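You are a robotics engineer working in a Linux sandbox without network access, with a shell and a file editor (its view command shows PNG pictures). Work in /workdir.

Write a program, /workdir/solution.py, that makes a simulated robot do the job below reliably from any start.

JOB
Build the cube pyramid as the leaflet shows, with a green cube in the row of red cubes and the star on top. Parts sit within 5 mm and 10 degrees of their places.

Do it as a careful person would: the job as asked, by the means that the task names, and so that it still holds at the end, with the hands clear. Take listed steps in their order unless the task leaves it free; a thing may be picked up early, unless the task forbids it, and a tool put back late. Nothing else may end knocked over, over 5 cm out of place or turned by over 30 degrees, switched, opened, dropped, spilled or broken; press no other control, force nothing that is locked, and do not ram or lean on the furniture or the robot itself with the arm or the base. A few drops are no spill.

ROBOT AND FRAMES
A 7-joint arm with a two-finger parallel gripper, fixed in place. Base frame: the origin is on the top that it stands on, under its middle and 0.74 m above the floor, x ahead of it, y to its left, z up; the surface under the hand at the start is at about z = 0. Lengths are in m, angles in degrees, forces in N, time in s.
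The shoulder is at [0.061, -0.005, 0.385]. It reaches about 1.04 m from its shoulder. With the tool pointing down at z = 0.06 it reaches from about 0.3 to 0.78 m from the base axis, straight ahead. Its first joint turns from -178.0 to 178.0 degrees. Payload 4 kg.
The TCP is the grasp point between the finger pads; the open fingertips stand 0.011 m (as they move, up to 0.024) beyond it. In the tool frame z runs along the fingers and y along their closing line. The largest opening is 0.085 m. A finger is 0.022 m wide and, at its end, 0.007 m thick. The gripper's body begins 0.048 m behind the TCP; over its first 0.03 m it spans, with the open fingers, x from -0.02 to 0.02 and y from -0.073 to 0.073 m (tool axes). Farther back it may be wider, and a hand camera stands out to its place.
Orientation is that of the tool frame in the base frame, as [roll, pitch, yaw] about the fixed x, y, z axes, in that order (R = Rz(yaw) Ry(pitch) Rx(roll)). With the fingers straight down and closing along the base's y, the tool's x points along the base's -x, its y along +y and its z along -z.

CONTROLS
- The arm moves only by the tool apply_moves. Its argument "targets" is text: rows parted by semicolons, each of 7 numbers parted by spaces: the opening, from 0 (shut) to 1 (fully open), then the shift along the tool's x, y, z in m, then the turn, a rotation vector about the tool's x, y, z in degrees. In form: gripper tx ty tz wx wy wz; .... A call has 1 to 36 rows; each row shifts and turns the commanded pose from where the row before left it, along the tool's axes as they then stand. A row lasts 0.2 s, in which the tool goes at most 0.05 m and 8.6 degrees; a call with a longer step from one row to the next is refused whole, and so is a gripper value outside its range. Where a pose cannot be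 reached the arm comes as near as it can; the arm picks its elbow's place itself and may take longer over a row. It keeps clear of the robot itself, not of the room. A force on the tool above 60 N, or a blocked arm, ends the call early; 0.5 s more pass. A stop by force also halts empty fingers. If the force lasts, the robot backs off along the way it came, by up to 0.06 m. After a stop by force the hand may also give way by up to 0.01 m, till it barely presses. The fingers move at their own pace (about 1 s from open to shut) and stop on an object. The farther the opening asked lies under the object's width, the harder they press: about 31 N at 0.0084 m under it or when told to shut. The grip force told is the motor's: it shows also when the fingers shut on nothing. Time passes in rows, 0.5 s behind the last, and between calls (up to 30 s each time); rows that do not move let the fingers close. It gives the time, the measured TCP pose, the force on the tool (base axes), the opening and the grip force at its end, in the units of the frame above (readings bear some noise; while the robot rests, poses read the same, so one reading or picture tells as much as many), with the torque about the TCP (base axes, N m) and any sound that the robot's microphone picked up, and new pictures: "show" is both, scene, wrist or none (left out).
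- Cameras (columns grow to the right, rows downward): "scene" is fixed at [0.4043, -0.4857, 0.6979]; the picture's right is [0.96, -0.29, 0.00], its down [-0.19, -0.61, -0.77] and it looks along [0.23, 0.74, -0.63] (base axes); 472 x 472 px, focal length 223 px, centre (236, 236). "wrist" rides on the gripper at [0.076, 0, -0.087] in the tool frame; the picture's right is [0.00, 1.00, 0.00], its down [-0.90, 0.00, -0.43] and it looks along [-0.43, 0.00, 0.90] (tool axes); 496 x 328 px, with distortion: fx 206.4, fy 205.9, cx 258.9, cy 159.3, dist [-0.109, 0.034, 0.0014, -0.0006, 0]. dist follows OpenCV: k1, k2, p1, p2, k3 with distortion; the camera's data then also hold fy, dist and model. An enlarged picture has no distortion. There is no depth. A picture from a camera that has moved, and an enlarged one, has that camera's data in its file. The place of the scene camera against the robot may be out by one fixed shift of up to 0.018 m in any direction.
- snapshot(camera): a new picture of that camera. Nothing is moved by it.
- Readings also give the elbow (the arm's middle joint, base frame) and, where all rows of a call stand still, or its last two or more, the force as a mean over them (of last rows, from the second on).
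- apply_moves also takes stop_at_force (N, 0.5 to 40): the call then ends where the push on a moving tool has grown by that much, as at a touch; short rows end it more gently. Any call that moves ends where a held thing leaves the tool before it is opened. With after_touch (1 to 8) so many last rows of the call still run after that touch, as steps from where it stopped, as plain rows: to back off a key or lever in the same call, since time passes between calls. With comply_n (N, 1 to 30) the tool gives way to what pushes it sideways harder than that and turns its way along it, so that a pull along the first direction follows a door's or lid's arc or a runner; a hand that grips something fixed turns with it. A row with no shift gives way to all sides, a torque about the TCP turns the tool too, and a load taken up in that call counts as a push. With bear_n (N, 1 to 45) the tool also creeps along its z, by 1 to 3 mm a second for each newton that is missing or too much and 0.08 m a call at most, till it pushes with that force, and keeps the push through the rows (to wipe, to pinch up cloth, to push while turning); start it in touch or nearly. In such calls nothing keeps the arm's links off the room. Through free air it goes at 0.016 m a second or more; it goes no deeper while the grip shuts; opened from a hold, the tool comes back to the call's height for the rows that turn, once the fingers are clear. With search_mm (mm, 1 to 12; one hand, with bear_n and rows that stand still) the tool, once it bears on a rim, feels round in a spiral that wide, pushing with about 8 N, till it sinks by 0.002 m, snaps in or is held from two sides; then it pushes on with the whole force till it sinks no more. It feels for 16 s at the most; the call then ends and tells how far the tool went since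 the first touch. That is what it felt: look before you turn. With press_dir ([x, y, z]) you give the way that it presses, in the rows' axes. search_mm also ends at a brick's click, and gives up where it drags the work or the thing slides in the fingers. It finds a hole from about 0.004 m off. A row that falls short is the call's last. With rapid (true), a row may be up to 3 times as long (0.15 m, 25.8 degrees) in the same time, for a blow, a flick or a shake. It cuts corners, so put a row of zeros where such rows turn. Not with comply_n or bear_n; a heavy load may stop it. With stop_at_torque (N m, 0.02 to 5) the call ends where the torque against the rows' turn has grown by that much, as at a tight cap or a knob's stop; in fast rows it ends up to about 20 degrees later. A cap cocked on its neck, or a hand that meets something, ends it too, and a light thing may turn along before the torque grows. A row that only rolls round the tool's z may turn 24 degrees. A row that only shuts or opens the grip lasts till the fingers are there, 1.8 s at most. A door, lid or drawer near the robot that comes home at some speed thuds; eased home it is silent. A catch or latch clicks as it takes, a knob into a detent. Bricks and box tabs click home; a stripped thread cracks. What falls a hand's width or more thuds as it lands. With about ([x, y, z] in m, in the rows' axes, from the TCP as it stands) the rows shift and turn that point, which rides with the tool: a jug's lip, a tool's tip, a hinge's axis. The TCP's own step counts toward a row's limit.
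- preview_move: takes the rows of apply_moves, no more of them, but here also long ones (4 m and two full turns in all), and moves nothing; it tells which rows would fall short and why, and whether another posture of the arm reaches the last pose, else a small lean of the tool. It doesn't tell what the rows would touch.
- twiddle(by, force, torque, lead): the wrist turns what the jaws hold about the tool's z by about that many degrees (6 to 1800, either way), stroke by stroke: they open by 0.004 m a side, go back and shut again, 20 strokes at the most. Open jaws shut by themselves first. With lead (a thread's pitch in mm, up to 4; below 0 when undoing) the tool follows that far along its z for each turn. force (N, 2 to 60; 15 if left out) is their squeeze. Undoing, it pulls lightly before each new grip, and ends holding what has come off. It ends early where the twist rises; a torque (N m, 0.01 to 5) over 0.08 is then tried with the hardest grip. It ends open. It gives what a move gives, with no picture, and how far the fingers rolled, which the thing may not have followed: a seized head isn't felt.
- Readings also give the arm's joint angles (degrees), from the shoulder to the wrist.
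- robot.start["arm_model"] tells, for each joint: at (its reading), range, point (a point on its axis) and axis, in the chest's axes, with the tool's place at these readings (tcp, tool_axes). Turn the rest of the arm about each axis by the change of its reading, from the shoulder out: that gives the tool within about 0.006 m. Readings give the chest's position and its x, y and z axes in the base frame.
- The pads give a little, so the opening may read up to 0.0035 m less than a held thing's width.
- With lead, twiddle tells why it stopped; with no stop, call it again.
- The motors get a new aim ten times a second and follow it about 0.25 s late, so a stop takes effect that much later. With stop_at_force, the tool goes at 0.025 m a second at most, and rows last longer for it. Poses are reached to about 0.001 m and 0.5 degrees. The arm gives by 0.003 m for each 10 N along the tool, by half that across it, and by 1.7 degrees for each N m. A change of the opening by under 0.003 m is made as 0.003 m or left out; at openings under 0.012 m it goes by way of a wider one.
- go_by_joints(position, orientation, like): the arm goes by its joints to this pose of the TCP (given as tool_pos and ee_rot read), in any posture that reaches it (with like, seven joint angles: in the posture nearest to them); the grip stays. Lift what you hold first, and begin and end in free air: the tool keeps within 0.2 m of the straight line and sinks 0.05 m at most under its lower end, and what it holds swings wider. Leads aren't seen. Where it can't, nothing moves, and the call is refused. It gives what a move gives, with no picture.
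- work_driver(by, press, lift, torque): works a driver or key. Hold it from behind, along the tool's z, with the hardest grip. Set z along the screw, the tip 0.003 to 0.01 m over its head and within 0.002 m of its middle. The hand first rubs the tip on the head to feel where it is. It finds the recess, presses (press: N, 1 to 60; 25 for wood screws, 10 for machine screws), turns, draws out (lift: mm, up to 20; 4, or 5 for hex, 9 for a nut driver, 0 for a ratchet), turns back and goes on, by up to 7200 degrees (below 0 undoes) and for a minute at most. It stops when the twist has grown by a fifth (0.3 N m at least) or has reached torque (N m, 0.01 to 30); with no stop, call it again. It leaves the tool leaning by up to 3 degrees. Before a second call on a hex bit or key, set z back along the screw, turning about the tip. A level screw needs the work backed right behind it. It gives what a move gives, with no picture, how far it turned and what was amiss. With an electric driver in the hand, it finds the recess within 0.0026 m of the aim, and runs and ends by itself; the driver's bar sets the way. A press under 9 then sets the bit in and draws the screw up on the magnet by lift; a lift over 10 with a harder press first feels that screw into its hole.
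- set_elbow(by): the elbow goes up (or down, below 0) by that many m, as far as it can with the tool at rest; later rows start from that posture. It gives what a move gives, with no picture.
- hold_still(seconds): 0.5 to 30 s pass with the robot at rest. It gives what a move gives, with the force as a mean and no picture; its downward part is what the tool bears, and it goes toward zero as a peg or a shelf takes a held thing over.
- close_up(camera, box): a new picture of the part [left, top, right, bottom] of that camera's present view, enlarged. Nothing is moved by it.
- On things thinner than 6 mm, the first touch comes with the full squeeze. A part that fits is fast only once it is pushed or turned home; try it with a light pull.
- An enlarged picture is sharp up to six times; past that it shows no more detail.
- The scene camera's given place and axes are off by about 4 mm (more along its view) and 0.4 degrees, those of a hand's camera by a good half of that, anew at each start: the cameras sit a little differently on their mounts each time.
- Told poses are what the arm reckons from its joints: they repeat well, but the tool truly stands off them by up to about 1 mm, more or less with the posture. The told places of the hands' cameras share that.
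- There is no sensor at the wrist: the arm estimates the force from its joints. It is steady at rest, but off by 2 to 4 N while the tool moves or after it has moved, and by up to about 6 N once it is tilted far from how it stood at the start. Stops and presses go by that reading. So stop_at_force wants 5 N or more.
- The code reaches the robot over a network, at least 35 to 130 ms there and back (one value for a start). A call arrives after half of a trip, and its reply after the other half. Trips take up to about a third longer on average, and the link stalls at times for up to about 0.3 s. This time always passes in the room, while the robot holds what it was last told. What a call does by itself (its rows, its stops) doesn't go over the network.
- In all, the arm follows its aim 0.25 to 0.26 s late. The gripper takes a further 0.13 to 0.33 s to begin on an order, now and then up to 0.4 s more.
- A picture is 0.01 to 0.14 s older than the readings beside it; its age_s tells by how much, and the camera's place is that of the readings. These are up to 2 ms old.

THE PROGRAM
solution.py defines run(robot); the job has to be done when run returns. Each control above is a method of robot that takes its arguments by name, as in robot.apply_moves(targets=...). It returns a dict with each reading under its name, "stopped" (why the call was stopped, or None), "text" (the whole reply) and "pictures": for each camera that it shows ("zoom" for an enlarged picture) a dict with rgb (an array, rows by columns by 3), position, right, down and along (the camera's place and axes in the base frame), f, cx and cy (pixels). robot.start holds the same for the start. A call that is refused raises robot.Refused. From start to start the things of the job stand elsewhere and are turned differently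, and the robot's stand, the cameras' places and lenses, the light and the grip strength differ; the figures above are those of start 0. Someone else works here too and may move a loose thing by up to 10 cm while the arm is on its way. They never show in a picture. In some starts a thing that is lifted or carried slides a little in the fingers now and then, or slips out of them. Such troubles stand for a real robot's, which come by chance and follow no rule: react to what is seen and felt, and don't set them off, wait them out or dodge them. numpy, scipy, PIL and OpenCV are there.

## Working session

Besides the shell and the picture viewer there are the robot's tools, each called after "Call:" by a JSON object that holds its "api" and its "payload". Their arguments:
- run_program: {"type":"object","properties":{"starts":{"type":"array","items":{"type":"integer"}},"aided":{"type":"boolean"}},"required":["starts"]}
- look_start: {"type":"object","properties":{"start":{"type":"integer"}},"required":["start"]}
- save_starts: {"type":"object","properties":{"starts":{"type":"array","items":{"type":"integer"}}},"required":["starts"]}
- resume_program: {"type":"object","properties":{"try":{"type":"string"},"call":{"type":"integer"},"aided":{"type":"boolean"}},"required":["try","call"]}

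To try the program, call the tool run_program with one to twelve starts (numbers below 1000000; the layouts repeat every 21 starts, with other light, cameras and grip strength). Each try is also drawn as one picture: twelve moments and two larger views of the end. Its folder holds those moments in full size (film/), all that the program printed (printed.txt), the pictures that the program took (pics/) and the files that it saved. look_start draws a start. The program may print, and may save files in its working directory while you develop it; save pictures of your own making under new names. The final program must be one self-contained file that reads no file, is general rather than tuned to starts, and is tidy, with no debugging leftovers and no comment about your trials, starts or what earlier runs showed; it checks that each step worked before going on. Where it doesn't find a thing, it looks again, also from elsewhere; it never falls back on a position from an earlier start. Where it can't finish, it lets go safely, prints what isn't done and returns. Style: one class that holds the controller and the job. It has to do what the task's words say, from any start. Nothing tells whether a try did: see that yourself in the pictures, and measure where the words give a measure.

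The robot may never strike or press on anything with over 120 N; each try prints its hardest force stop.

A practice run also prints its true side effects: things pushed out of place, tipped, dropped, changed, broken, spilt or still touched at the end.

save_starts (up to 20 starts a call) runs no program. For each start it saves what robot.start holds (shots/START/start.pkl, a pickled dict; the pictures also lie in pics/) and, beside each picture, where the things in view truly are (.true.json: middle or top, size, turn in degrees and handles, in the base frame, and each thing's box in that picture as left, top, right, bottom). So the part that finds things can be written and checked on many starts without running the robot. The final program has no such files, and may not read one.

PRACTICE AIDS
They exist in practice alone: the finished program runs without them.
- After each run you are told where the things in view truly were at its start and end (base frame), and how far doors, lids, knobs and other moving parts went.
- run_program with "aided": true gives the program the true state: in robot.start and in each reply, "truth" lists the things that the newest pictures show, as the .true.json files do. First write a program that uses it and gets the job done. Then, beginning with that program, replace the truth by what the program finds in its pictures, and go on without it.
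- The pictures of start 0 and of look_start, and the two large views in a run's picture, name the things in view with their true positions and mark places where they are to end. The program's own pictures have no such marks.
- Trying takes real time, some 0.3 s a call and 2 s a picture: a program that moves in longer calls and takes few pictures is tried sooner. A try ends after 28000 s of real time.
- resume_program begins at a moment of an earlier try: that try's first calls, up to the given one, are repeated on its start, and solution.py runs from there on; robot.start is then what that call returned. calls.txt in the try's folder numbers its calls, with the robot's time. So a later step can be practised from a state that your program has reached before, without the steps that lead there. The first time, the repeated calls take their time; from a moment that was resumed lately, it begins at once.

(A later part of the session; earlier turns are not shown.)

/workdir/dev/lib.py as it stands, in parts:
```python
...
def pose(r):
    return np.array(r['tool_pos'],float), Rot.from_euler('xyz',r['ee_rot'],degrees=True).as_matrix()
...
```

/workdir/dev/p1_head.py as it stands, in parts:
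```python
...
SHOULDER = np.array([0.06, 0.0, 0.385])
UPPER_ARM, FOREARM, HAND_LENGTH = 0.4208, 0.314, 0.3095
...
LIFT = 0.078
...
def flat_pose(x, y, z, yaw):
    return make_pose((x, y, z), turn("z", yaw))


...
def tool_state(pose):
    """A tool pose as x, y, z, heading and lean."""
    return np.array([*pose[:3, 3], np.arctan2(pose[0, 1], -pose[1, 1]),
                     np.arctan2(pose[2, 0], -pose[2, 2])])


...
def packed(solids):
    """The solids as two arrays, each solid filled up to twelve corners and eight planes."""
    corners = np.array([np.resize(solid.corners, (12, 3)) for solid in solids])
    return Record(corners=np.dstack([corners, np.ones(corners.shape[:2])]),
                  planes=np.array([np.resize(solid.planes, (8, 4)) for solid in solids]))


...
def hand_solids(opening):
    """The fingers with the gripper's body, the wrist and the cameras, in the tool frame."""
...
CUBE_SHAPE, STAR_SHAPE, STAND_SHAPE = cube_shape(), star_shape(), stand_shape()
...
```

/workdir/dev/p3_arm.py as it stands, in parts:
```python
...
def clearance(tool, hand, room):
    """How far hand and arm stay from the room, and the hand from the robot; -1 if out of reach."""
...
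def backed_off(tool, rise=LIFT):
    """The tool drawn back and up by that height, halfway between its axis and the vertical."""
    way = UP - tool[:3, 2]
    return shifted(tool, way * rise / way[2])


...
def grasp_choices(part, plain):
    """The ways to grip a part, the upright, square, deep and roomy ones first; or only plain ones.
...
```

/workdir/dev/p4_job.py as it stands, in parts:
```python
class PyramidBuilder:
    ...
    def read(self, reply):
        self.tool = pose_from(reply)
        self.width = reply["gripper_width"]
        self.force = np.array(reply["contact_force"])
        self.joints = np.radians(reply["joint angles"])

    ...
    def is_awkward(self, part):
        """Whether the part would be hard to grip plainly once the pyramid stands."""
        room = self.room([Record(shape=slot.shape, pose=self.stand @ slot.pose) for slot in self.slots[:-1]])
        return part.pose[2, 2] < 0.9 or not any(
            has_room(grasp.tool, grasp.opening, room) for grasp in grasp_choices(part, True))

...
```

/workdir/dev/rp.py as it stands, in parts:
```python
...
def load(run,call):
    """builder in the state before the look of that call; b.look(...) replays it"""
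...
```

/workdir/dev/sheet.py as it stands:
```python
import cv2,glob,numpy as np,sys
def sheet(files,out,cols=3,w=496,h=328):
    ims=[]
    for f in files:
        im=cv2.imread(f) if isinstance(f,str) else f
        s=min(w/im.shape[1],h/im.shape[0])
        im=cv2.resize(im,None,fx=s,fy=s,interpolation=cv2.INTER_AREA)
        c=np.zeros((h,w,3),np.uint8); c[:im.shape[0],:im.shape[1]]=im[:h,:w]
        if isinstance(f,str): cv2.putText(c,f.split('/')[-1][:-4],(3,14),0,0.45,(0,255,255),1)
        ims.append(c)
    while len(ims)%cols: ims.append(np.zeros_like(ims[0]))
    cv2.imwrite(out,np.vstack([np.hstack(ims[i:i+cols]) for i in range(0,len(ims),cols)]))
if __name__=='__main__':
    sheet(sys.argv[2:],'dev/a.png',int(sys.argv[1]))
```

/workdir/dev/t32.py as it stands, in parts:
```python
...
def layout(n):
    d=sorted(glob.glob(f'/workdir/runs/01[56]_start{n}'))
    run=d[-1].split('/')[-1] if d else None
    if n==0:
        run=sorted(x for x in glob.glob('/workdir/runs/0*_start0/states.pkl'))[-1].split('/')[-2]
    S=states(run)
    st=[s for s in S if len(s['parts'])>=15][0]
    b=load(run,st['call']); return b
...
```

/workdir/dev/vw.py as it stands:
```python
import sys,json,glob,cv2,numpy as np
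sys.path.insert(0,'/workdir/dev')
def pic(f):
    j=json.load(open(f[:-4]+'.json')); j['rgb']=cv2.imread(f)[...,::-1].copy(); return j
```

```bash
cd /workdir/dev; cat > t35.py <<'E'
from t32 import *
def job(n):
    b=layout(n); out=[]
    T=json.load(open(f'/workdir/shots/{n}/pics/000_scene.true.json'))
    T=T if isinstance(T,list) else T['things']
    parts=[Record(colour=1,shape=STAR_SHAPE if 'star' in t['name'] else CUBE_SHAPE,pose=flat_pose(*t['centre'][:2],.0315 if 'star' in t['name'] else .018,np.radians(t['yaw'])),span=.2) for t in T if t['name'] in('cube','star topper')]
    for p in parts:
        b.parts=[p]
        if not b.is_awkward(p): continue
        room=b.room([]); ms=[]
        for g in grasp_choices(p,False):
            hand=packed(hand_solids(g.opening)); m=1
            for r in np.linspace(0,LIFT,5):
                m=min(m,clearance(backed_off(g.tool,r),hand,room)-.002-.05*r)
                if m<0: break
            if m>0: ms.append((m,np.degrees(tool_state(g.tool)[4]),np.linalg.norm(g.tool[:3,3]-HAND_LENGTH*g.tool[:3,2]-SHOULDER)))
            if len(ms)>150: break
        out.append(f"{n} {len(parts)} {'star' if p.shape is STAR_SHAPE else ''} {p.pose[:2,3].round(3)} r {np.linalg.norm(p.pose[:2,3]-SHOULDER[:2]):.2f} n {len(ms)} best {max([m[0] for m in ms]+[0])*1e3:.1f} first {np.round(ms[0],3) if ms else None}")
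    return out
if __name__=='__main__':
    for o in Pool(2).map(job,range(21)):
        for l in o: print(l)
E
OMP_NUM_THREADS=1 OPENBLAS_NUM_THREADS=1 python3 t35.py
```

```text
0 16  [0.154 0.159] r 0.18 n 151 best 16.4 first [ 1.00e-03 -3.00e+01  2.65e-01]
2 16  [ 0.24  -0.032] r 0.18 n 151 best 18.8 first [ 1.00e-02 -1.50e+01  2.71e-01]
5 16  [0.79  0.384] r 0.82 n 151 best 18.8 first [1.00e-02 2.50e+01 7.18e-01]
8 16  [0.162 0.068] r 0.12 n 150 best 20.3 first [ 1.0e-02 -3.0e+01  2.7e-01]
10 16  [0.547 0.694] r 0.85 n 151 best 19.3 first [1.00e-02 2.50e+01 7.14e-01]
10 16 star [0.3   0.793] r 0.83 n 151 best 29.8 first [5.00e-03 2.00e+01 7.24e-01]
11 16  [0.879 0.267] r 0.86 n 151 best 19.7 first [1.00e-02 3.00e+01 7.09e-01]
12 16  [0.829 0.347] r 0.84 n 151 best 18.8 first [1.00e-02 3.00e+01 7.24e-01]
12 16  [0.845 0.272] r 0.83 n 151 best 18.8 first [1.00e-02 3.00e+01 7.17e-01]
13 16  [0.833 0.589] r 0.97 n 24 best 19.3 first [1.00e-02 6.50e+01 7.27e-01]
14 16  [ 0.185 -0.034] r 0.13 n 151 best 19.8 first [ 1.00e-02 -2.50e+01  2.75e-01]
14 16 star [ 0.884 -0.039] r 0.82 n 151 best 47.9 first [ 0.04  20.     0.725]
15 15  [0.151 0.21 ] r 0.23 n 151 best 11.3 first [ 2.00e-03 -3.00e+01  3.94e-01]
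17 16  [0.146 0.238] r 0.25 n 10 best 6.5 first [0.001 0.    0.258]
18 16  [0.864 0.168] r 0.82 n 151 best 12.3 first [1.00e-02 3.00e+01 7.16e-01]
18 16 star [0.579 0.325] r 0.61 n 151 best 23.0 first [0.015 0.    0.613]
20 16  [0.873 0.216] r 0.84 n 55 best 6.6 first [1.00e-03 4.00e+01 7.24e-01]
20 16  [0.795 0.394] r 0.83 n 151 best 18.8 first [1.00e-02 2.50e+01 7.27e-01]
```

Call:
{"api": "run_program", "payload": {"starts": [17,38,2,8,13,14]}}

```text
start 17: the program ran to its end; ended at 507 s after 345 calls; force stops 0; side effects: none; picture: runs/018_start17/film.png
truly, at the start (base frame, m): cube middle [0.54, 0.058, 0.018], turned -148.0 degrees; cube middle [0.258, -0.08, 0.018], turned -84.0 degrees; cube middle [0.492, 0.352, 0.018], turned -38.0 degrees; cube middle [0.472, 0.478, 0.018], turned 62.0 degrees; cube middle [0.567, 0.364, 0.018], turned -29.0 degrees; cube middle [0.184, 0.141, 0.018], turned 84.0 degrees; cube middle [0.42, 0.394, 0.018], turned 81.0 degrees; cube middle [0.563, 0.233, 0.018], turned 64.0 degrees; cube middle [0.762, 0.303, 0.018], turned -102.0 degrees; cube middle [0.665, 0.358, 0.018], turned -88.0 degrees; cube middle [0.146, 0.238, 0.018], turned -85.0 degrees; cube middle [0.431, 0.089, 0.018], turned -83.0 degrees; cube middle [0.554, 0.517, 0.018], turned 73.0 degrees; cube middle [0.361, 0.299, 0.018], turned -84.0 degrees; cube middle [0.303, 0.227, 0.018], turned 83.0 degrees; star topper middle [0.666, 0.257, 0.032], turned 133.0 degrees
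truly, at the end (base frame, m): cube middle [0.44, 0.227, 0.054], turned -135.0 degrees; cube middle [0.453, 0.241, 0.162], turned -45.0 degrees; cube middle [0.427, 0.215, 0.09], turned 45.0 degrees; cube middle [0.52, 0.307, 0.054], turned 45.0 degrees; cube middle [0.414, 0.202, 0.054], turned -45.0 degrees; cube middle [0.467, 0.254, 0.198], turned 135.0 degrees; cube middle [0.454, 0.241, 0.09], turned 45.0 degrees; cube middle [0.467, 0.254, 0.054], turned 135.0 degrees; cube middle [0.481, 0.268, 0.162], turned -45.0 degrees; cube middle [0.441, 0.228, 0.126], turned -45.0 degrees; cube middle [0.468, 0.254, 0.126], turned -45.0 degrees; cube middle [0.493, 0.282, 0.126], turned -45.0 degrees; cube middle [0.494, 0.282, 0.054], turned 45.0 degrees; cube middle [0.48, 0.268, 0.09], turned -45.0 degrees; cube middle [0.507, 0.294, 0.09], turned 45.0 degrees; star topper middle [0.467, 0.255, 0.239], turned -135.0 degrees
The pyramid stands, with the star on top.

start 38: the program ran to its end; ended at 471 s after 350 calls; force stops 0; side effects: none; picture: runs/018_start38/film.png
truly, at the start (base frame, m): cube middle [0.54, 0.058, 0.018], turned -148.0 degrees; cube middle [0.258, -0.08, 0.018], turned -84.0 degrees; cube middle [0.492, 0.352, 0.018], turned -38.0 degrees; cube middle [0.472, 0.478, 0.018], turned 62.0 degrees; cube middle [0.567, 0.364, 0.018], turned -29.0 degrees; cube middle [0.184, 0.141, 0.018], turned 84.0 degrees; cube middle [0.42, 0.394, 0.018], turned 81.0 degrees; cube middle [0.563, 0.233, 0.018], turned 64.0 degrees; cube middle [0.762, 0.303, 0.018], turned -102.0 degrees; cube middle [0.665, 0.358, 0.018], turned -88.0 degrees; cube middle [0.146, 0.238, 0.018], turned -85.0 degrees; cube middle [0.431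, 0.089, 0.018], turned -83.0 degrees; cube middle [0.554, 0.517, 0.018], turned 73.0 degrees; cube middle [0.361, 0.299, 0.018], turned -84.0 degrees; cube middle [0.303, 0.227, 0.018], turned 83.0 degrees; star topper middle [0.666, 0.257, 0.032], turned 133.0 degrees
truly, at the end (base frame, m): cube middle [0.44, 0.227, 0.054], turned -135.0 degrees; cube middle [0.454, 0.241, 0.162], turned -45.0 degrees; cube middle [0.427, 0.215, 0.09], turned 45.0 degrees; cube middle [0.52, 0.307, 0.054], turned 45.0 degrees; cube middle [0.414, 0.202, 0.054], turned -45.0 degrees; cube middle [0.467, 0.254, 0.198], turned 135.0 degrees; cube middle [0.454, 0.242, 0.09], turned 45.0 degrees; cube middle [0.467, 0.255, 0.054], turned 135.0 degrees; cube middle [0.481, 0.268, 0.162], turned -45.0 degrees; cube middle [0.468, 0.255, 0.126], turned -45.0 degrees; cube middle [0.44, 0.228, 0.126], turned -45.0 degrees; cube middle [0.494, 0.281, 0.126], turned -45.0 degrees; cube middle [0.494, 0.282, 0.054], turned 45.0 degrees; cube middle [0.48, 0.268, 0.09], turned -45.0 degrees; cube middle [0.507, 0.294, 0.09], turned 45.0 degrees; star topper middle [0.467, 0.255, 0.239], turned -135.0 degrees
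The pyramid stands, with the star on top.

start 2: the program ran to its end; ended at 567 s after 362 calls; force stops 0; side effects: none; picture: runs/018_start2/film.png
truly, at the start (base frame, m): cube middle [0.287, 0.266, 0.018], turned -177.0 degrees; cube middle [0.24, 0.065, 0.018], turned 73.0 degrees; cube middle [0.395, -0.198, 0.018], turned 29.0 degrees; cube middle [0.632, -0.193, 0.018], turned 123.0 degrees; cube middle [0.507, -0.252, 0.018], turned 56.0 degrees; cube middle [0.48, -0.013, 0.018], turned -18.0 degrees; cube middle [0.497, -0.154, 0.018], turned 136.0 degrees; cube middle [0.341, -0.15, 0.018], turned 112.0 degrees; cube middle [0.47, -0.359, 0.018], turned 168.0 degrees; cube middle [0.258, -0.248, 0.018], turned 67.0 degrees; cube middle [0.24, -0.032, 0.018], turned 70.0 degrees; cube middle [0.413, 0.007, 0.018], turned 143.0 degrees; cube middle [0.772, -0.345, 0.018], turned -63.0 degrees; cube middle [0.54, -0.073, 0.018], turned 94.0 degrees; cube middle [0.283, 0.131, 0.018], turned -140.0 degrees; star topper middle [0.671, -0.249, 0.032], turned -124.0 degrees
truly, at the end (base frame, m): cube middle [0.424, -0.14, 0.054], turned 45.0 degrees; cube middle [0.369, -0.086, 0.054], turned 45.0 degrees; cube middle [0.356, -0.074, 0.09], turned -45.0 degrees; cube middle [0.449, -0.166, 0.054], turned 135.0 degrees; cube middle [0.343, -0.061, 0.054], turned 45.0 degrees; cube middle [0.409, -0.126, 0.09], turned -45.0 degrees; cube middle [0.383, -0.1, 0.09], turned 45.0 degrees; cube middle [0.396, -0.113, 0.054], turned 45.0 degrees; cube middle [0.41, -0.127, 0.162], turned 135.0 degrees; cube middle [0.369, -0.087, 0.126], turned 45.0 degrees; cube middle [0.396, -0.114, 0.126], turned 45.0 degrees; cube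 middle [0.423, -0.14, 0.126], turned 135.0 degrees; cube middle [0.383, -0.099, 0.162], turned -45.0 degrees; cube middle [0.437, -0.153, 0.09], turned 45.0 degrees; cube middle [0.396, -0.114, 0.198], turned 135.0 degrees; star topper middle [0.64, -0.206, 0.015], turned -51.0 degrees
Setback: the part slipped out of the fingers.
Setback: no part can be had for the star.
Setback: no part can be had for the star.
Setback: no part can be had for the star.
Setback: no part can be had for the star.
Setback: no part can be had for the star.
Setback: no part can be had for the star.
Setback: no part can be had for the star.
Setback: no part can be had for the star.
Not done: star

start 8: the program ran to its end; ended at 467 s after 344 calls; force stops 0; side effects: none; picture: runs/018_start8/film.png
truly, at the start (base frame, m): cube middle [0.545, 0.053, 0.018], turned -41.0 degrees; cube middle [0.479, 0.149, 0.018], turned -171.0 degrees; cube middle [0.705, 0.46, 0.018], turned 135.0 degrees; cube middle [0.558, 0.376, 0.018], turned -101.0 degrees; cube middle [0.543, 0.472, 0.018], turned 112.0 degrees; cube middle [0.337, 0.012, 0.018], turned -44.0 degrees; cube middle [0.503, 0.423, 0.018], turned 117.0 degrees; cube middle [0.162, 0.068, 0.018], turned 162.0 degrees; cube middle [0.562, 0.236, 0.018], turned -33.0 degrees; cube middle [0.612, 0.291, 0.018], turned 95.0 degrees; cube middle [0.365, 0.243, 0.018], turned -91.0 degrees; cube middle [0.263, 0.092, 0.018], turned 50.0 degrees; cube middle [0.681, 0.322, 0.018], turned 48.0 degrees; cube middle [0.325, 0.318, 0.018], turned -175.0 degrees; cube middle [0.45, 0.336, 0.018], turned -170.0 degrees; star topper middle [0.515, 0.657, 0.032], turned 39.0 degrees
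truly, at the end (base frame, m): cube middle [0.52, 0.307, 0.054], turned -45.0 degrees; cube middle [0.414, 0.202, 0.054], turned -135.0 degrees; cube middle [0.467, 0.255, 0.198], turned 135.0 degrees; cube middle [0.44, 0.228, 0.054], turned -135.0 degrees; cube middle [0.454, 0.242, 0.162], turned 136.0 degrees; cube middle [0.48, 0.268, 0.162], turned -45.0 degrees; cube middle [0.454, 0.242, 0.09], turned 135.0 degrees; cube middle [0.467, 0.255, 0.126], turned -135.0 degrees; cube middle [0.427, 0.214, 0.09], turned 45.0 degrees; cube middle [0.507, 0.294, 0.09], turned 135.0 degrees; cube middle [0.48, 0.267, 0.09], turned -45.0 degrees; cube middle [0.493, 0.28, 0.126], turned 45.0 degrees; cube middle [0.494, 0.282, 0.054], turned 45.0 degrees; cube middle [0.44, 0.228, 0.126], turned 135.0 degrees; cube middle [0.467, 0.255, 0.054], turned 135.0 degrees; star topper middle [0.467, 0.255, 0.239], turned 44.0 degrees
The pyramid stands, with the star on top.

start 13: the program ran to its end; ended at 221 s after 617 calls; force stops 0; side effects: none; picture: runs/018_start13/film.png
truly, at the start (base frame, m): cube middle [0.656, 0.571, 0.018], turned 28.0 degrees; cube middle [0.701, 0.346, 0.018], turned -41.0 degrees; cube middle [0.212, 0.03, 0.018], turned -174.0 degrees; cube middle [0.544, 0.197, 0.018], turned 77.0 degrees; cube middle [0.32, 0.44, 0.018], turned -31.0 degrees; cube middle [0.374, 0.512, 0.018], turned 123.0 degrees; cube middle [0.131, 0.28, 0.018], turned -80.0 degrees; cube middle [0.614, 0.326, 0.018], turned -51.0 degrees; cube middle [0.341, 0.166, 0.018], turned -14.0 degrees; cube middle [0.379, -0.099, 0.018], turned 15.0 degrees; cube middle [0.518, 0.294, 0.018], turned -127.0 degrees; cube middle [0.505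, 0.505, 0.018], turned 175.0 degrees; cube middle [0.313, 0.238, 0.018], turned -166.0 degrees; cube middle [0.833, 0.589, 0.018], turned -26.0 degrees; cube middle [0.633, 0.413, 0.018], turned 72.0 degrees; star topper middle [0.374, 0.36, 0.032], turned 168.0 degrees
truly, at the end (base frame, m): cube middle [0.656, 0.571, 0.018], turned 28.0 degrees; cube middle [0.701, 0.346, 0.018], turned -41.0 degrees; cube middle [0.212, 0.03, 0.018], turned -174.0 degrees; cube middle [0.505, 0.364, 0.054], turned 135.0 degrees; cube middle [0.399, 0.259, 0.054], turned -45.0 degrees; cube middle [0.374, 0.512, 0.018], turned 123.0 degrees; cube middle [0.131, 0.28, 0.018], turned -80.0 degrees; cube middle [0.614, 0.326, 0.018], turned -51.0 degrees; cube middle [0.341, 0.166, 0.018], turned -14.0 degrees; cube middle [0.379, -0.099, 0.018], turned 15.0 degrees; cube middle [0.518, 0.294, 0.018], turned -127.0 degrees; cube middle [0.505, 0.505, 0.018], turned 175.0 degrees; cube middle [0.479, 0.339, 0.054], turned -135.0 degrees; cube middle [0.241, 0.347, 0.018], turned -117.0 degrees; cube middle [0.633, 0.413, 0.018], turned 72.0 degrees; star topper middle [0.374, 0.36, 0.032], turned 168.0 degrees
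Setback: there is no clear route.
Setback: there is no clear route.
Setback: there is no clear route.
Setback: there is no clear route.
Setback: there is no clear route.
Setback: there is no clear route.
Setback: there is no clear route.
Setback: there is no clear route.
Setback: there is no clear route.
Not done: red cube 4 of row 1, green cube 3 of row 1, green cube 1 of row 2, yellow cube 2 of row 2, green cube 3 of row 2, green cube 4 of row 2, green cube 1 of row 3, green cube 2 of row 3, blue cube 3 of row 3, red cube 1 of row 4, green cube 2 of row 4, green cube 1 of row 5, star

start 14: the program ran to its end; ended at 513 s after 351 calls; force stops 0; side effects: none; picture: runs/018_start14/film.png
truly, at the start (base frame, m): cube middle [0.332, 0.092, 0.018], turned 16.0 degrees; cube middle [0.185, -0.034, 0.018], turned -96.0 degrees; cube middle [0.822, 0.054, 0.018], turned -153.0 degrees; cube middle [0.397, 0.117, 0.018], turned 160.0 degrees; cube middle [0.394, 0.007, 0.018], turned -141.0 degrees; cube middle [0.486, 0.155, 0.018], turned -84.0 degrees; cube middle [0.639, 0.102, 0.018], turned -88.0 degrees; cube middle [0.263, 0.191, 0.018], turned 65.0 degrees; cube middle [0.566, 0.137, 0.018], turned -137.0 degrees; cube middle [0.713, -0.049, 0.018], turned -113.0 degrees; cube middle [0.487, -0.056, 0.018], turned 4.0 degrees; cube middle [0.47, -0.123, 0.018], turned 76.0 degrees; cube middle [0.567, -0.104, 0.018], turned 179.0 degrees; cube middle [0.602, 0.003, 0.018], turned -151.0 degrees; cube middle [0.334, -0.111, 0.018], turned 163.0 degrees; star topper middle [0.884, -0.039, 0.032], turned -116.0 degrees
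truly, at the end (base frame, m): cube middle [0.492, 0.05, 0.162], turned 0.0 degrees; cube middle [0.436, 0.05, 0.054], turned -90.0 degrees; cube middle [0.51, 0.05, 0.198], turned 180.0 degrees; cube middle [0.584, 0.05, 0.054], turned 180.0 degrees; cube middle [0.473, 0.05, 0.054], turned -180.0 degrees; cube middle [0.529, 0.05, 0.09], turned -90.0 degrees; cube middle [0.492, 0.05, 0.09], turned -90.0 degrees; cube middle [0.53, 0.05, 0.162], turned 0.0 degrees; cube middle [0.511, 0.05, 0.054], turned 180.0 degrees; cube middle [0.473, 0.05, 0.126], turned 180.0 degrees; cube middle [0.567, 0.05, 0.09], turned 0.0 degrees; cube middle [0.548, 0.05, 0.126], turned 90.0 degrees; cube middle [0.548, 0.05, 0.054], turned 180.0 degrees; cube middle [0.455, 0.05, 0.09], turned -89.0 degrees; cube middle [0.511, 0.05, 0.126], turned 180.0 degrees; star topper middle [0.51, 0.05, 0.239], turned 0.0 degrees
The pyramid stands, with the star on top.
```

```bash
cd /workdir/dev; grep -n "PICK yellow\*" -A60 ../runs/018_start2/log.txt | cut -c1-190 | head -70
```

```text
355:[326 454s] PICK yellow*@[672.0, -250.3, 31.5] yaw 55.7 tilt 0.0 for star
356-[328 458s]  move 17  [672.4, -250.0, 127.2] [55.7, -0.2] err [0.4, 0.3, -0.8] j [-38, 72, -49, 50, 48, 74, 56] w 32.8 f [0.8, 0.8, 1.0]
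357-[330 460s]  move 3  [671.2, -250.4, 127.5] [56.2, -0.2] err [0.1, -0.4, -0.5] j [-38, 72, -49, 51, 48, 74, 57] w 32.8 f [1.4, 0.0, 0.6]
358-[331 463s]  move 16 F [670.8, -249.4, 48.6] [56.2, 0.2] err [-0.3, 0.6, -1.4] j [-38, 78, -47, 52, 51, 67, 56] w 32.8 f [1.1, 1.2, 1.0]
359-[332 465s]  move 1  [670.5, -249.4, 49.7] [56.2, 0.2] err [-0.6, 0.6, -0.3] j [-38, 78, -47, 52, 51, 67, 56] w 12.0 f [1.0, 0.7, 1.4]
360-[333 466s]  move 6  [671.1, -249.5, 126.9] [56.2, 0.3] err [0.0, 0.5, -1.1] j [-38, 72, -48, 51, 48, 73, 57] w 12.0 f [-0.6, -0.2, -0.6]
361-[333 466s] PLACE star
362-[335 469s] STOPPED stopped in row 9: the held thing left the tool; the commanded pose is now the measured one [1.5, -0.1, -1.0]
363-[335 469s] TROUBLE in follow the part slipped out of the fingers
364-[335 469s] SEARCH missing 1
365-[337 472s]  move 12  [534.0, -145.6, 360.0] [53.0, 11.5] err [0.0, 0.0, 0.0] j [-61, 43, -70, 82, 32, 75, 46] w 0.0 f [0.1, 1.8, -1.5]
366-[338 472s]   NEW yellow*@[639.4, -206.6, 16.2] yaw 129.2 tilt 105.7
367-[340 486s]  move 14  [639.5, -207.1, 115.9] [-19.8, 0.0] err [0.1, -0.5, -0.3] j [-35, 63, -34, 66, 34, 60, -21] w 0.0 f [0.5, 0.1, 0.2]
368-[341 486s] TROUBLE in choose no part can be had for the star
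369-[343 496s]  move 5  [640.9, -207.0, 118.0] [-19.8, -0.2] err [0.4, 0.1, -0.2] j [-34, 63, -33, 65, 34, 61, -21] w 0.0 f [0.8, 0.7, 0.2]
370-[344 496s] TROUBLE in choose no part can be had for the star
371-[346 509s]  move 5  [640.9, -207.1, 119.1] [-19.3, 0.0] err [0.2, -0.0, 0.1] j [-35, 63, -34, 66, 34, 61, -20] w 0.0 f [1.0, 0.5, 0.2]
372-[347 509s] TROUBLE in choose no part can be had for the star
373-[349 518s]  move 5  [640.9, -206.7, 120.2] [-19.8, -0.1] err [-0.1, 0.4, 0.6] j [-34, 63, -34, 65, 34, 61, -21] w 0.0 f [0.7, -0.1, 0.2]
374-[350 518s] TROUBLE in choose no part can be had for the star
375-[352 531s]  move 5  [640.8, -206.7, 120.1] [-19.8, -0.1] err [-0.4, 0.1, 0.1] j [-34, 63, -34, 65, 34, 61, -21] w 0.0 f [0.6, -0.1, 0.3]
376-[353 531s] TROUBLE in choose no part can be had for the star
377-[355 544s]  move 5  [641.2, -206.5, 119.8] [-19.3, 0.0] err [0.1, 0.3, -0.3] j [-35, 63, -34, 65, 34, 61, -20] w 0.0 f [0.2, -0.3, -0.5]
378-[356 544s] TROUBLE in choose no part can be had for the star
379-[358 555s]  move 5  [641.2, -206.6, 119.9] [-19.3, 0.0] err [0.1, 0.2, -0.1] j [-35, 63, -34, 65, 34, 61, -20] w 0.0 f [0.2, -0.2, -0.5]
380-[359 555s] TROUBLE in choose no part can be had for the star
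381-[361 566s]  move 5  [641.1, -206.5, 119.9] [-19.8, 0.5] err [0.1, 0.3, -0.1] j [-34, 63, -34, 66, 34, 60, -21] w 0.0 f [0.2, -0.3, -0.9]
382-[362 566s] TROUBLE in choose no part can be had for the star
383-[362 566s] END real 437 cpu 105
384-[362 566s] STAND 0.39623867540638325 -0.11350648699752722 -0.783755246912911 mount [1.2, 0.2, -2.9] [1.1, 2.9, -0.1] stand [396.2, -113.5] -44.91
385-[362 566s]  final red@[343.4, -61.6, 54.0] yaw -44.1 tilt 0.0
386-[362 566s]  final red@[369.2, -86.5, 54.0] yaw -45.2 tilt 0.0
387-[362 566s]  final red@[449.4, -166.5, 54.0] yaw -45.0 tilt 0.0
388-[362 566s]  final red@[423.6, -140.1, 54.0] yaw -44.6 tilt 0.0
389-[362 566s]  final green@[396.1, -112.9, 54.0] yaw -45.0 tilt 0.0
390-[362 566s]  final green@[356.3, -73.7, 90.0] yaw -44.3 tilt 0.0
391-[362 566s]  final yellow@[383.3, -99.7, 90.0] yaw -45.2 tilt 0.0
392-[362 566s]  final green@[409.3, -126.3, 90.0] yaw -44.9 tilt 0.0
393-[362 566s]  final green@[436.9, -153.3, 90.0] yaw -45.2 tilt 0.0
394-[362 566s]  final green@[369.7, -87.5, 126.0] yaw -45.7 tilt 0.0
395-[362 566s]  final green@[396.6, -113.6, 126.0] yaw -44.9 tilt 0.0
396-[362 566s]  final blue@[422.9, -139.3, 126.0] yaw -45.0 tilt 0.0
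397-[362 566s]  final red@[383.8, -99.4, 162.0] yaw -44.8 tilt 0.0
398-[362 566s]  final green@[409.6, -126.6, 162.0] yaw -44.7 tilt 0.0
399-[362 566s]  final green@[396.4, -113.9, 198.0] yaw -44.5 tilt 0.0
400-[362 566s]  final yellow*@[641.1, -206.8, 20.0] yaw 129.0 tilt 111.0
```

```bash
cd /workdir/dev; grep -n "PICK" ../runs/018_start13/log.txt | head -8; grep -n -m1 -B14 -A3 "PREVIEW" ../runs/018_start13/log.txt | cut -c1-260; grep PREVIEW ../runs/018_start13/log.txt | cut -d' ' -f3- | cut -c1-150 | sort | uniq -c | sort -rn | head -8
```

```text
14:[21 32s] PICK green@[834.7, 588.1, 18.0] yaw 62.4 tilt 0.0 for None
29:[37 65s] PICK red@[543.8, 195.8, 18.0] yaw 72.6 tilt 0.0 for red cube 1 of row 1
54:[57 92s] PICK red@[313.1, 238.5, 18.0] yaw 15.2 tilt 0.0 for red cube 2 of row 1
80:[78 120s] PICK red@[319.0, 440.0, 18.0] yaw 59.4 tilt 0.0 for red cube 5 of row 1
105:[98 145s] PICK red@[701.5, 345.6, 18.0] yaw 49.6 tilt 0.0 for red cube 4 of row 1
168:[159 155s] PICK red@[701.5, 345.6, 18.0] yaw 49.6 tilt 0.0 for red cube 4 of row 1
231:[220 163s] PICK red@[701.5, 345.6, 18.0] yaw 49.6 tilt 0.0 for red cube 4 of row 1
294:[281 172s] PICK red@[701.5, 345.6, 18.0] yaw 49.6 tilt 0.0 for red cube 4 of row 1
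92-[90 136s]   rim 0.99 77 mount [2.4, 0.2, 2.5] [-1.9, 0.7, -2.6] stand [452.6, 311.2] -135.02
93-[91 138s]  move 9 F [401.6, 260.1, 77.3] [44.9, 0.0] err [-0.3, 0.1, -0.1] j [-2, 74, -70, 109, -100, -66, 123] w 36.0 f [0.3, 0.0, 1.2]
94-[91 138s]   lower ok to 9.5 at [-0.2, -0.2, 9.5] in stand [72.2, 0.0, 63.5] f [0.3, 0.0, 1.2] [0.45, -0.12, 0.06]
95-[92 138s]   grip [0.3, 0.1, 13.7] change [0.3, 0.2, -0.1] [-0.  0.  0.] share 0.97 46 free [0.3, 0.2, 13.6] 1.5 
96-[92 138s]   rim 0.97 65 mount [2.4, 0.1, 2.5] [-2.2, 0.7, -2.5] stand [452.6, 311.3] -135.03
97-[93 140s]  move 4 F [401.4, 260.6, 69.8] [44.9, -0.1] err [-0.5, 0.6, -0.5] j [-2, 75, -69, 109, -99, -66, 123] w 36.0 f [1.2, -0.1, -0.1]
98-[93 140s]   lower ok to 2.5 at [-0.0, 0.3, 2.1] in stand [71.7, -0.2, 56.1] f [1.2, -0.1, -0.1] [0.27, -0.03, -0.17]
99-[94 141s]  move 3  [399.3, 258.9, 69.7] [44.9, -0.3] err [-0.2, 0.5, -0.5] j [-2, 75, -69, 109, -99, -66, 123] w 36.0 f [1.1, -1.1, -1.0]
100-[95 142s]  move 2 F [399.3, 259.0, 67.7] [44.9, -0.3] err [-0.1, 0.3, 0.8] j [-2, 75, -69, 109, -99, -66, 123] w 36.0 f [1.0, -1.5, 1.5]
101-[95 142s]   lower ok to -1.0 at [-0.3, 0.6, 0.0] in stand [74.4, -0.6, 54.0] f [1.0, -1.5, 1.5] [0.37, -0.15, -0.21]
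102-[96 143s]  move 1  [399.2, 258.8, 66.8] [44.9, -0.3] err [-0.2, 0.1, -0.1] j [-2, 75, -69, 109, -99, -66, 123] w 50.0 f [0.7, -1.7, -0.5]
103-[97 145s]  move 6  [399.7, 258.6, 144.6] [44.9, -0.3] err [0.1, -0.2, -0.3] j [-4, 68, -77, 108, -108, -72, 127] w 50.0 f [0.8, 0.2, 0.2]
104-[98 145s]   RELEASED seen [74.3, -1.0, 54.0] -0.1 tilt 0.0 span 0.19 filled 3
105-[98 145s] PICK red@[701.5, 345.6, 18.0] yaw 49.6 tilt 0.0 for red cube 4 of row 1
106:[99 145s] PREVIEW row 9 (row 9: joint 7 at its end (1 is at the shoulder); short by 0.023 m and 1.0 degrees; another posture of the arm reaches the last pose)
107-[100 145s] PREVIEW row 11 (row 11: joint 7 at its end (1 is at the shoulder); short by 0.026 m and 1.0 degrees; another posture of the arm reaches the last pose)
108-[101 145s] PREVIEW row 12 (row 12: joint 7 at its end (1 is at the shoulder); short by 0.034 m and 1.0 degrees; another posture of the arm reaches the last pose)
109-[102 145s] PREVIEW row 11 (row 11: joint 7 at its end (1 is at the shoulder); short by 0.024 m and 0.0 degrees; another posture of the arm reaches the last pose)
      8 PREVIEW row 16 (row 16: joint 7 at its end (1 is at the shoulder); short by 0.038 m and 0.0 degrees; another posture of the arm reaches the last pose)
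      8 PREVIEW row 16 (row 16: joint 7 at its end (1 is at the shoulder); short by 0.029 m and 0.0 degrees; another posture of the arm reaches the last pose)
      8 PREVIEW row 12 (row 12: joint 7 at its end (1 is at the shoulder); short by 0.036 m and 1.0 degrees; another posture of the arm reaches the last pose)
      6 PREVIEW row 19 (row 19: joint 7 at its end (1 is at the shoulder); short by 0.032 m and 0.0 degrees; another posture of the arm reaches the last pose)
      6 PREVIEW row 18 (row 18: joint 7 at its end (1 is at the shoulder); short by 0.03 m and 0.0 degrees; another posture of the arm reaches the last pose)
      6 PREVIEW row 17 (row 17: joint 7 at its end (1 is at the shoulder); short by 0.027 m and 0.0 degrees; another posture of the arm reaches the last pose)
      6 PREVIEW row 17 (row 17: joint 7 at its end (1 is at the shoulder); short by 0.026 m and 0.0 degrees; another posture of the arm reaches the last pose)
      6 PREVIEW row 16 (row 16: joint 7 at its end (1 is at the shoulder); short by 0.024 m and 0.0 degrees; another posture of the arm reaches the last pose)
```

```bash
cd /workdir/dev; sed -n 14,40p ../runs/018_start13/log.txt | cut -c1-200; echo; grep -A16 -m1 "PICK" ../runs/016_start13/log.txt | cut -c1-200; python3 - <<'E'
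import glob,re,numpy as np
for f in sorted(glob.glob('/workdir/runs/01[568]_*/log.txt')):
    J=np.array([eval(m) for m in re.findall(r' j (\[[^\]]*\])',open(f).read())])
    print(f.split('/')[-2],J.min(0),J.max(0))
E
```

```text
[21 32s] PICK green@[834.7, 588.1, 18.0] yaw 62.4 tilt 0.0 for None
[23 42s]  move 18  [793.8, 539.9, 107.9] [50.4, 64.9] err [-0.6, 0.5, 0.1] j [14, 88, -46, 52, 19, -9, 36] w 62.5 f [1.4, 0.4, 2.7]
[25 43s]  move 3  [793.4, 539.0, 108.0] [51.9, 64.9] err [-0.3, 0.5, 0.2] j [13, 90, -50, 51, 22, -6, 37] w 62.5 f [1.0, -0.7, 3.5]
[26 48s]  move 19 F [824.3, 578.1, 30.2] [52.3, 64.9] err [0.1, 0.4, 0.4] j [25, 108, -86, 16, 34, 12, 61] w 62.5 f [1.5, -0.1, 3.8]
[27 49s]  move 1  [824.4, 578.0, 30.6] [52.4, 64.9] err [0.2, 0.3, 0.8] j [25, 108, -86, 16, 34, 12, 61] w 36.0 f [1.4, -0.1, 4.2]
[28 51s]  move 6  [794.2, 538.4, 108.4] [52.4, 64.9] err [0.5, -0.1, 0.6] j [13, 90, -50, 51, 26, -6, 35] w 36.0 f [1.3, 1.0, 2.2]
[28 51s] SET DOWN
[30 56s]  move 20  [184.7, 375.0, 107.9] [-27.4, 64.9] err [0.2, -1.3, -0.7] j [85, 76, -32, 86, -116, -101, 2] w 36.0 f [3.6, 1.5, -1.0]
[31 56s]   grip [-5.8, 0.0, 17.3] change [0.0, 0.0, 0.0] [0. 0. 0.] share 0.93 35 free [-4.7, -0.3, 19.5] 0.1 
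[32 56s]   grip [-4.8, -0.0, 19.6] change [1.0, -0.0, 2.2] [ 0.  0. -0.] share 0.93 35 free [-4.8, -0.3, 19.6] 0.2 
[33 58s]  move 3  [182.9, 377.3, 107.9] [-27.4, 64.9] err [0.6, -0.1, -0.7] j [86, 76, -32, 85, -116, -102, 3] w 36.0 f [3.8, 1.5, -1.0]
[34 62s]  move 19 F [227.3, 353.8, 30.7] [-27.5, 65.0] err [0.9, -0.7, 0.1] j [82, 84, -28, 86, -110, -94, -1] w 36.0 f [2.8, 0.5, 0.8]
[35 63s]  move 1  [227.2, 353.7, 30.6] [-27.5, 65.0] err [0.8, -0.8, -0.0] j [82, 84, -28, 86, -110, -94, -1] w 50.0 f [2.5, 0.2, -0.1]
[36 65s]  move 6  [182.6, 377.0, 108.5] [-27.5, 65.0] err [0.3, -0.4, -0.1] j [86, 76, -31, 86, -116, -101, 3] w 50.0 f [3.3, 0.2, -0.3]
[37 65s]   RELEASED seen [125.0, -174.4, 18.0] 17.3 tilt 0.0 span 0.22 filled 0
[37 65s] PICK red@[543.8, 195.8, 18.0] yaw 72.6 tilt 0.0 for red cube 1 of row 1
[39 69s]  move 15  [543.6, 196.0, 111.2] [-17.3, -0.1] err [-0.2, 0.2, 0.2] j [-12, 74, -72, 89, -107, -73, 91] w 56.0 f [1.1, -0.4, 0.4]
[41 71s]  move 3  [543.5, 197.5, 110.5] [-14.3, 0.2] err [0.3, 0.6, -0.5] j [-11, 74, -72, 89, -107, -74, 93] w 56.0 f [0.7, -0.7, 0.0]
[42 75s]  move 16 F [544.0, 197.3, 32.3] [-14.2, -0.1] err [0.8, 0.4, -0.7] j [-11, 81, -67, 89, -100, -68, 91] w 56.0 f [1.1, -0.9, -0.4]
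[43 76s]  move 1  [544.0, 197.6, 32.4] [-13.8, -0.1] err [0.8, 0.7, -0.6] j [-11, 81, -67, 89, -100, -68, 92] w 36.0 f [1.4, -1.0, -0.2]
[44 78s]  move 6  [544.0, 197.3, 110.7] [-13.8, -0.1] err [0.8, 0.4, -0.3] j [-12, 74, -72, 89, -107, -73, 94] w 36.0 f [0.1, -0.5, -1.0]
[44 78s] PLACE red cube 1 of row 1
[46 81s]  move 12  [548.5, 321.9, 119.8] [44.5, 0.0] err [0.2, -0.3, 0.4] j [4, 79, -77, 74, -105, -81, 149] w 36.0 f [1.3, -0.3, -0.4]
[47 81s]   grip [0.2, -0.1, 14.0] change [0.7, -0.1, -0.4] [ 0. -0.  0.] share 0.98 38 free [0.4, -0.3, 13.7] 0.9 
[47 81s]   rim 1.0 73 mount [2.8, 0.5, 2.4] [-0.6, -1.2, -1.5] stand [451.6, 311.3] -135.16
[48 83s]  move 5  [502.9, 361.6, 119.4] [45.0, 0.1] err [0.4, -0.2, 0.4] j [9, 78, -77, 77, -104, -80, 142] w 36.0 f [1.8, -0.8, 0.6]
[49 83s]   grip [-0.1, 0.1, 14.2] change [-0.3, 0.2, 0.3] [-0.   0.1  0. ] share 0.97 43 free [-0.2, 0.3, 14.2] 1.4 

[21 32s] PICK green@[834.6, 588.8, 18.0] yaw 61.9 tilt 0.0 for None
[23 40s]  move 18  [794.4, 548.2, 109.4] [45.9, 60.0] err [0.2, 1.1, 0.7] j [24, 82, -25, 51, 16, -7, 15] w 64.4 f [1.0, -1.0, 2.7]
[25 42s]  move 3  [792.6, 546.6, 109.4] [46.4, 60.0] err [-0.1, 0.3, 0.7] j [23, 82, -26, 51, 17, -7, 15] w 64.4 f [1.5, -0.4, 2.9]
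[26 46s]  move 19 F [823.0, 579.4, 30.8] [46.9, 60.1] err [-0.6, 0.4, 0.1] j [27, 102, -50, 20, 27, 7, 29] w 64.4 f [2.0, -0.1, 2.5]
[27 48s]  move 1  [823.6, 578.7, 31.0] [46.9, 60.2] err [-0.0, -0.3, 0.3] j [27, 102, -50, 20, 27, 7, 29] w 36.0 f [1.6, 0.3, 2.7]
[28 50s]  move 6  [792.9, 545.9, 108.3] [46.9, 60.2] err [0.2, -0.4, -0.4] j [22, 82, -28, 51, 19, -7, 15] w 36.0 f [1.3, -0.6, 1.1]
[28 50s] SET DOWN
[30 56s]  move 24  [291.7, 320.4, 109.0] [152.7, 60.0] err [-0.4, -0.0, -0.0] j [-14, 104, -84, 89, 43, 75, 89] w 36.0 f [-0.1, -1.0, 2.6]
[31 56s]   grip [-4.6, 0.0, 18.0] change [0.0, 0.0, 0.0] [0. 0. 0.] share 0.93 34 free [-3.0, -0.1, 19.6] 1.1 
[32 56s]   grip [-3.2, -0.0, 20.1] change [1.4, -0.0, 2.1] [-0.  0.  0.] share 0.98 32 free [-2.9, -0.1, 19.7] 0.6 
[33 57s]  move 3  [294.4, 319.5, 108.7] [152.7, 60.0] err [0.0, 0.2, -0.1] j [-14, 104, -84, 88, 43, 75, 89] w 36.0 f [-0.4, -1.3, 2.5]
[34 62s]  move 18 F [254.9, 339.8, 31.3] [152.3, 60.0] err [0.5, -0.3, 0.5] j [-12, 111, -78, 89, 49, 68, 90] w 36.0 f [1.1, -1.8, 2.2]
[35 63s]  move 1  [255.0, 339.7, 31.3] [152.3, 60.0] err [0.6, -0.4, 0.5] j [-12, 111, -78, 89, 49, 68, 90] w 50.0 f [1.0, -1.8, 2.6]
[36 64s]  move 6  [294.4, 319.6, 109.3] [152.3, 60.0] err [0.0, 0.3, 0.5] j [-14, 103, -84, 88, 43, 75, 89] w 50.0 f [0.0, -1.4, 2.6]
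[37 64s]   RELEASED seen [124.6, -174.6, 18.0] 16.6 tilt 0.0 span 0.22 filled 0
[37 64s] PICK red@[544.1, 196.3, 18.0] yaw 72.8 tilt 0.0 for red cube 1 of row 1
[39 71s]  move 27  [544.4, 196.6, 111.4] [-17.0, 0.1] err [0.3, 0.3, 0.4] j [27, 49, 9, 91, -10, 41, -31] w 56.0 f [1.2, -0.7, -0.8]
015_start1 [ -12   17  -55   18  -10   -8 -119] [ 75  86  20 137  40  85 137]
015_start10 [  17   20  -46   19   -8   -4 -110] [101  85  30 134  56  88 110]
015_start2 [ -92    1  -86   69   -6  -14 -145] [ 29  66  10 141  80  80 141]
015_start3 [ -28   12  -77   22    5  -10 -136] [ 78  86   8 140 117  84 142]
015_start4 [ -36   10  -88   20  -10   -9 -110] [ 85  90  40 139  62  87 114]
015_start5 [ -14    5  -58   24  -42   -5 -122] [ 96  87  27 134  33  81 115]
015_start6 [ -67    7 -126   23   -8  -12 -122] [ 61  89  22 139 103 107 134]
015_start7 [  1  24 -26  24 -25 -13 -97] [ 89  83  50 142  27  93 115]
015_start8 [ -14   18  -63   34    4    8 -125] [ 54  81  10 140  50  86 143]
015_start9 [  -7   12  -44   20  -27  -11 -106] [ 89  85  42 140  59  83 114]
016_start11 [ -50   21  -45   24  -14  -32 -142] [ 55  84  36 141  61  88 104]
016_start12 [ -44   16  -37   21  -46  -21 -146] [ 97  90  61 140  10  85 123]
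016_start13 [ -23   22  -84   20  -19   -7 -128] [ 78 111  15 140  49  89 144]
016_start14 [ -31   14  -35   20  -37   -8 -101] [ 49  84  51 140  13  84 133]
016_start15 [ -38    9  -83   20  -10  -10 -149] [ 88  86   5 141  56  82 142]
016_start16 [ -90    5  -79   37   -1  -15 -145] [ 27  83  15 140 109  82 138]
016_start17 [-15  13 -17  25 -66  -4 -93] [ 79  84  65 141   2  90 120]
016_start18 [ -10   22  -62   25   -2  -23 -115] [ 72  90  22 137  81  89 137]
016_start19 [ -99   11  -11   26  -72  -12 -105] [ -3  84  64 141   1  82 128]
016_start20 [ -71   19  -63   26  -51  -27 -100] [ 95  94  66 139  55  88 130]
016_start23 [ -57    1  -22   33  -72  -15 -116] [ 63  86  81 143  10  80 127]
016_start29 [  -6   16  -40   24  -30   -9 -106] [ 70  83  42 140  22  87 123]
018_start13 [ -23   22  -96   16 -152 -118 -128] [ 86 108   3 124  42  89 169]
018_start14 [ -31   13  -35   19  -35   -8 -101] [ 49  85  51 140  12  84 133]
018_start17 [-15  13 -18  25 -77 -19 -93] [ 82  85  64 143   2  93 119]
018_start2 [ -92    1  -86   26   -6  -14 -144] [ 29  82  18 143 119  80 141]
018_start38 [ -14   17  -16   24  -52  -15 -144] [ 79  84  59 143  -1  92 121]
018_start8 [ -14   18  -63   21    4  -15 -125] [ 54  85  15 140  57  86 143]
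```

```bash
cd /workdir/dev; python3 rp.py 018_start2 1.5 338 341 362 >/dev/null
```

```text
(no output)
```

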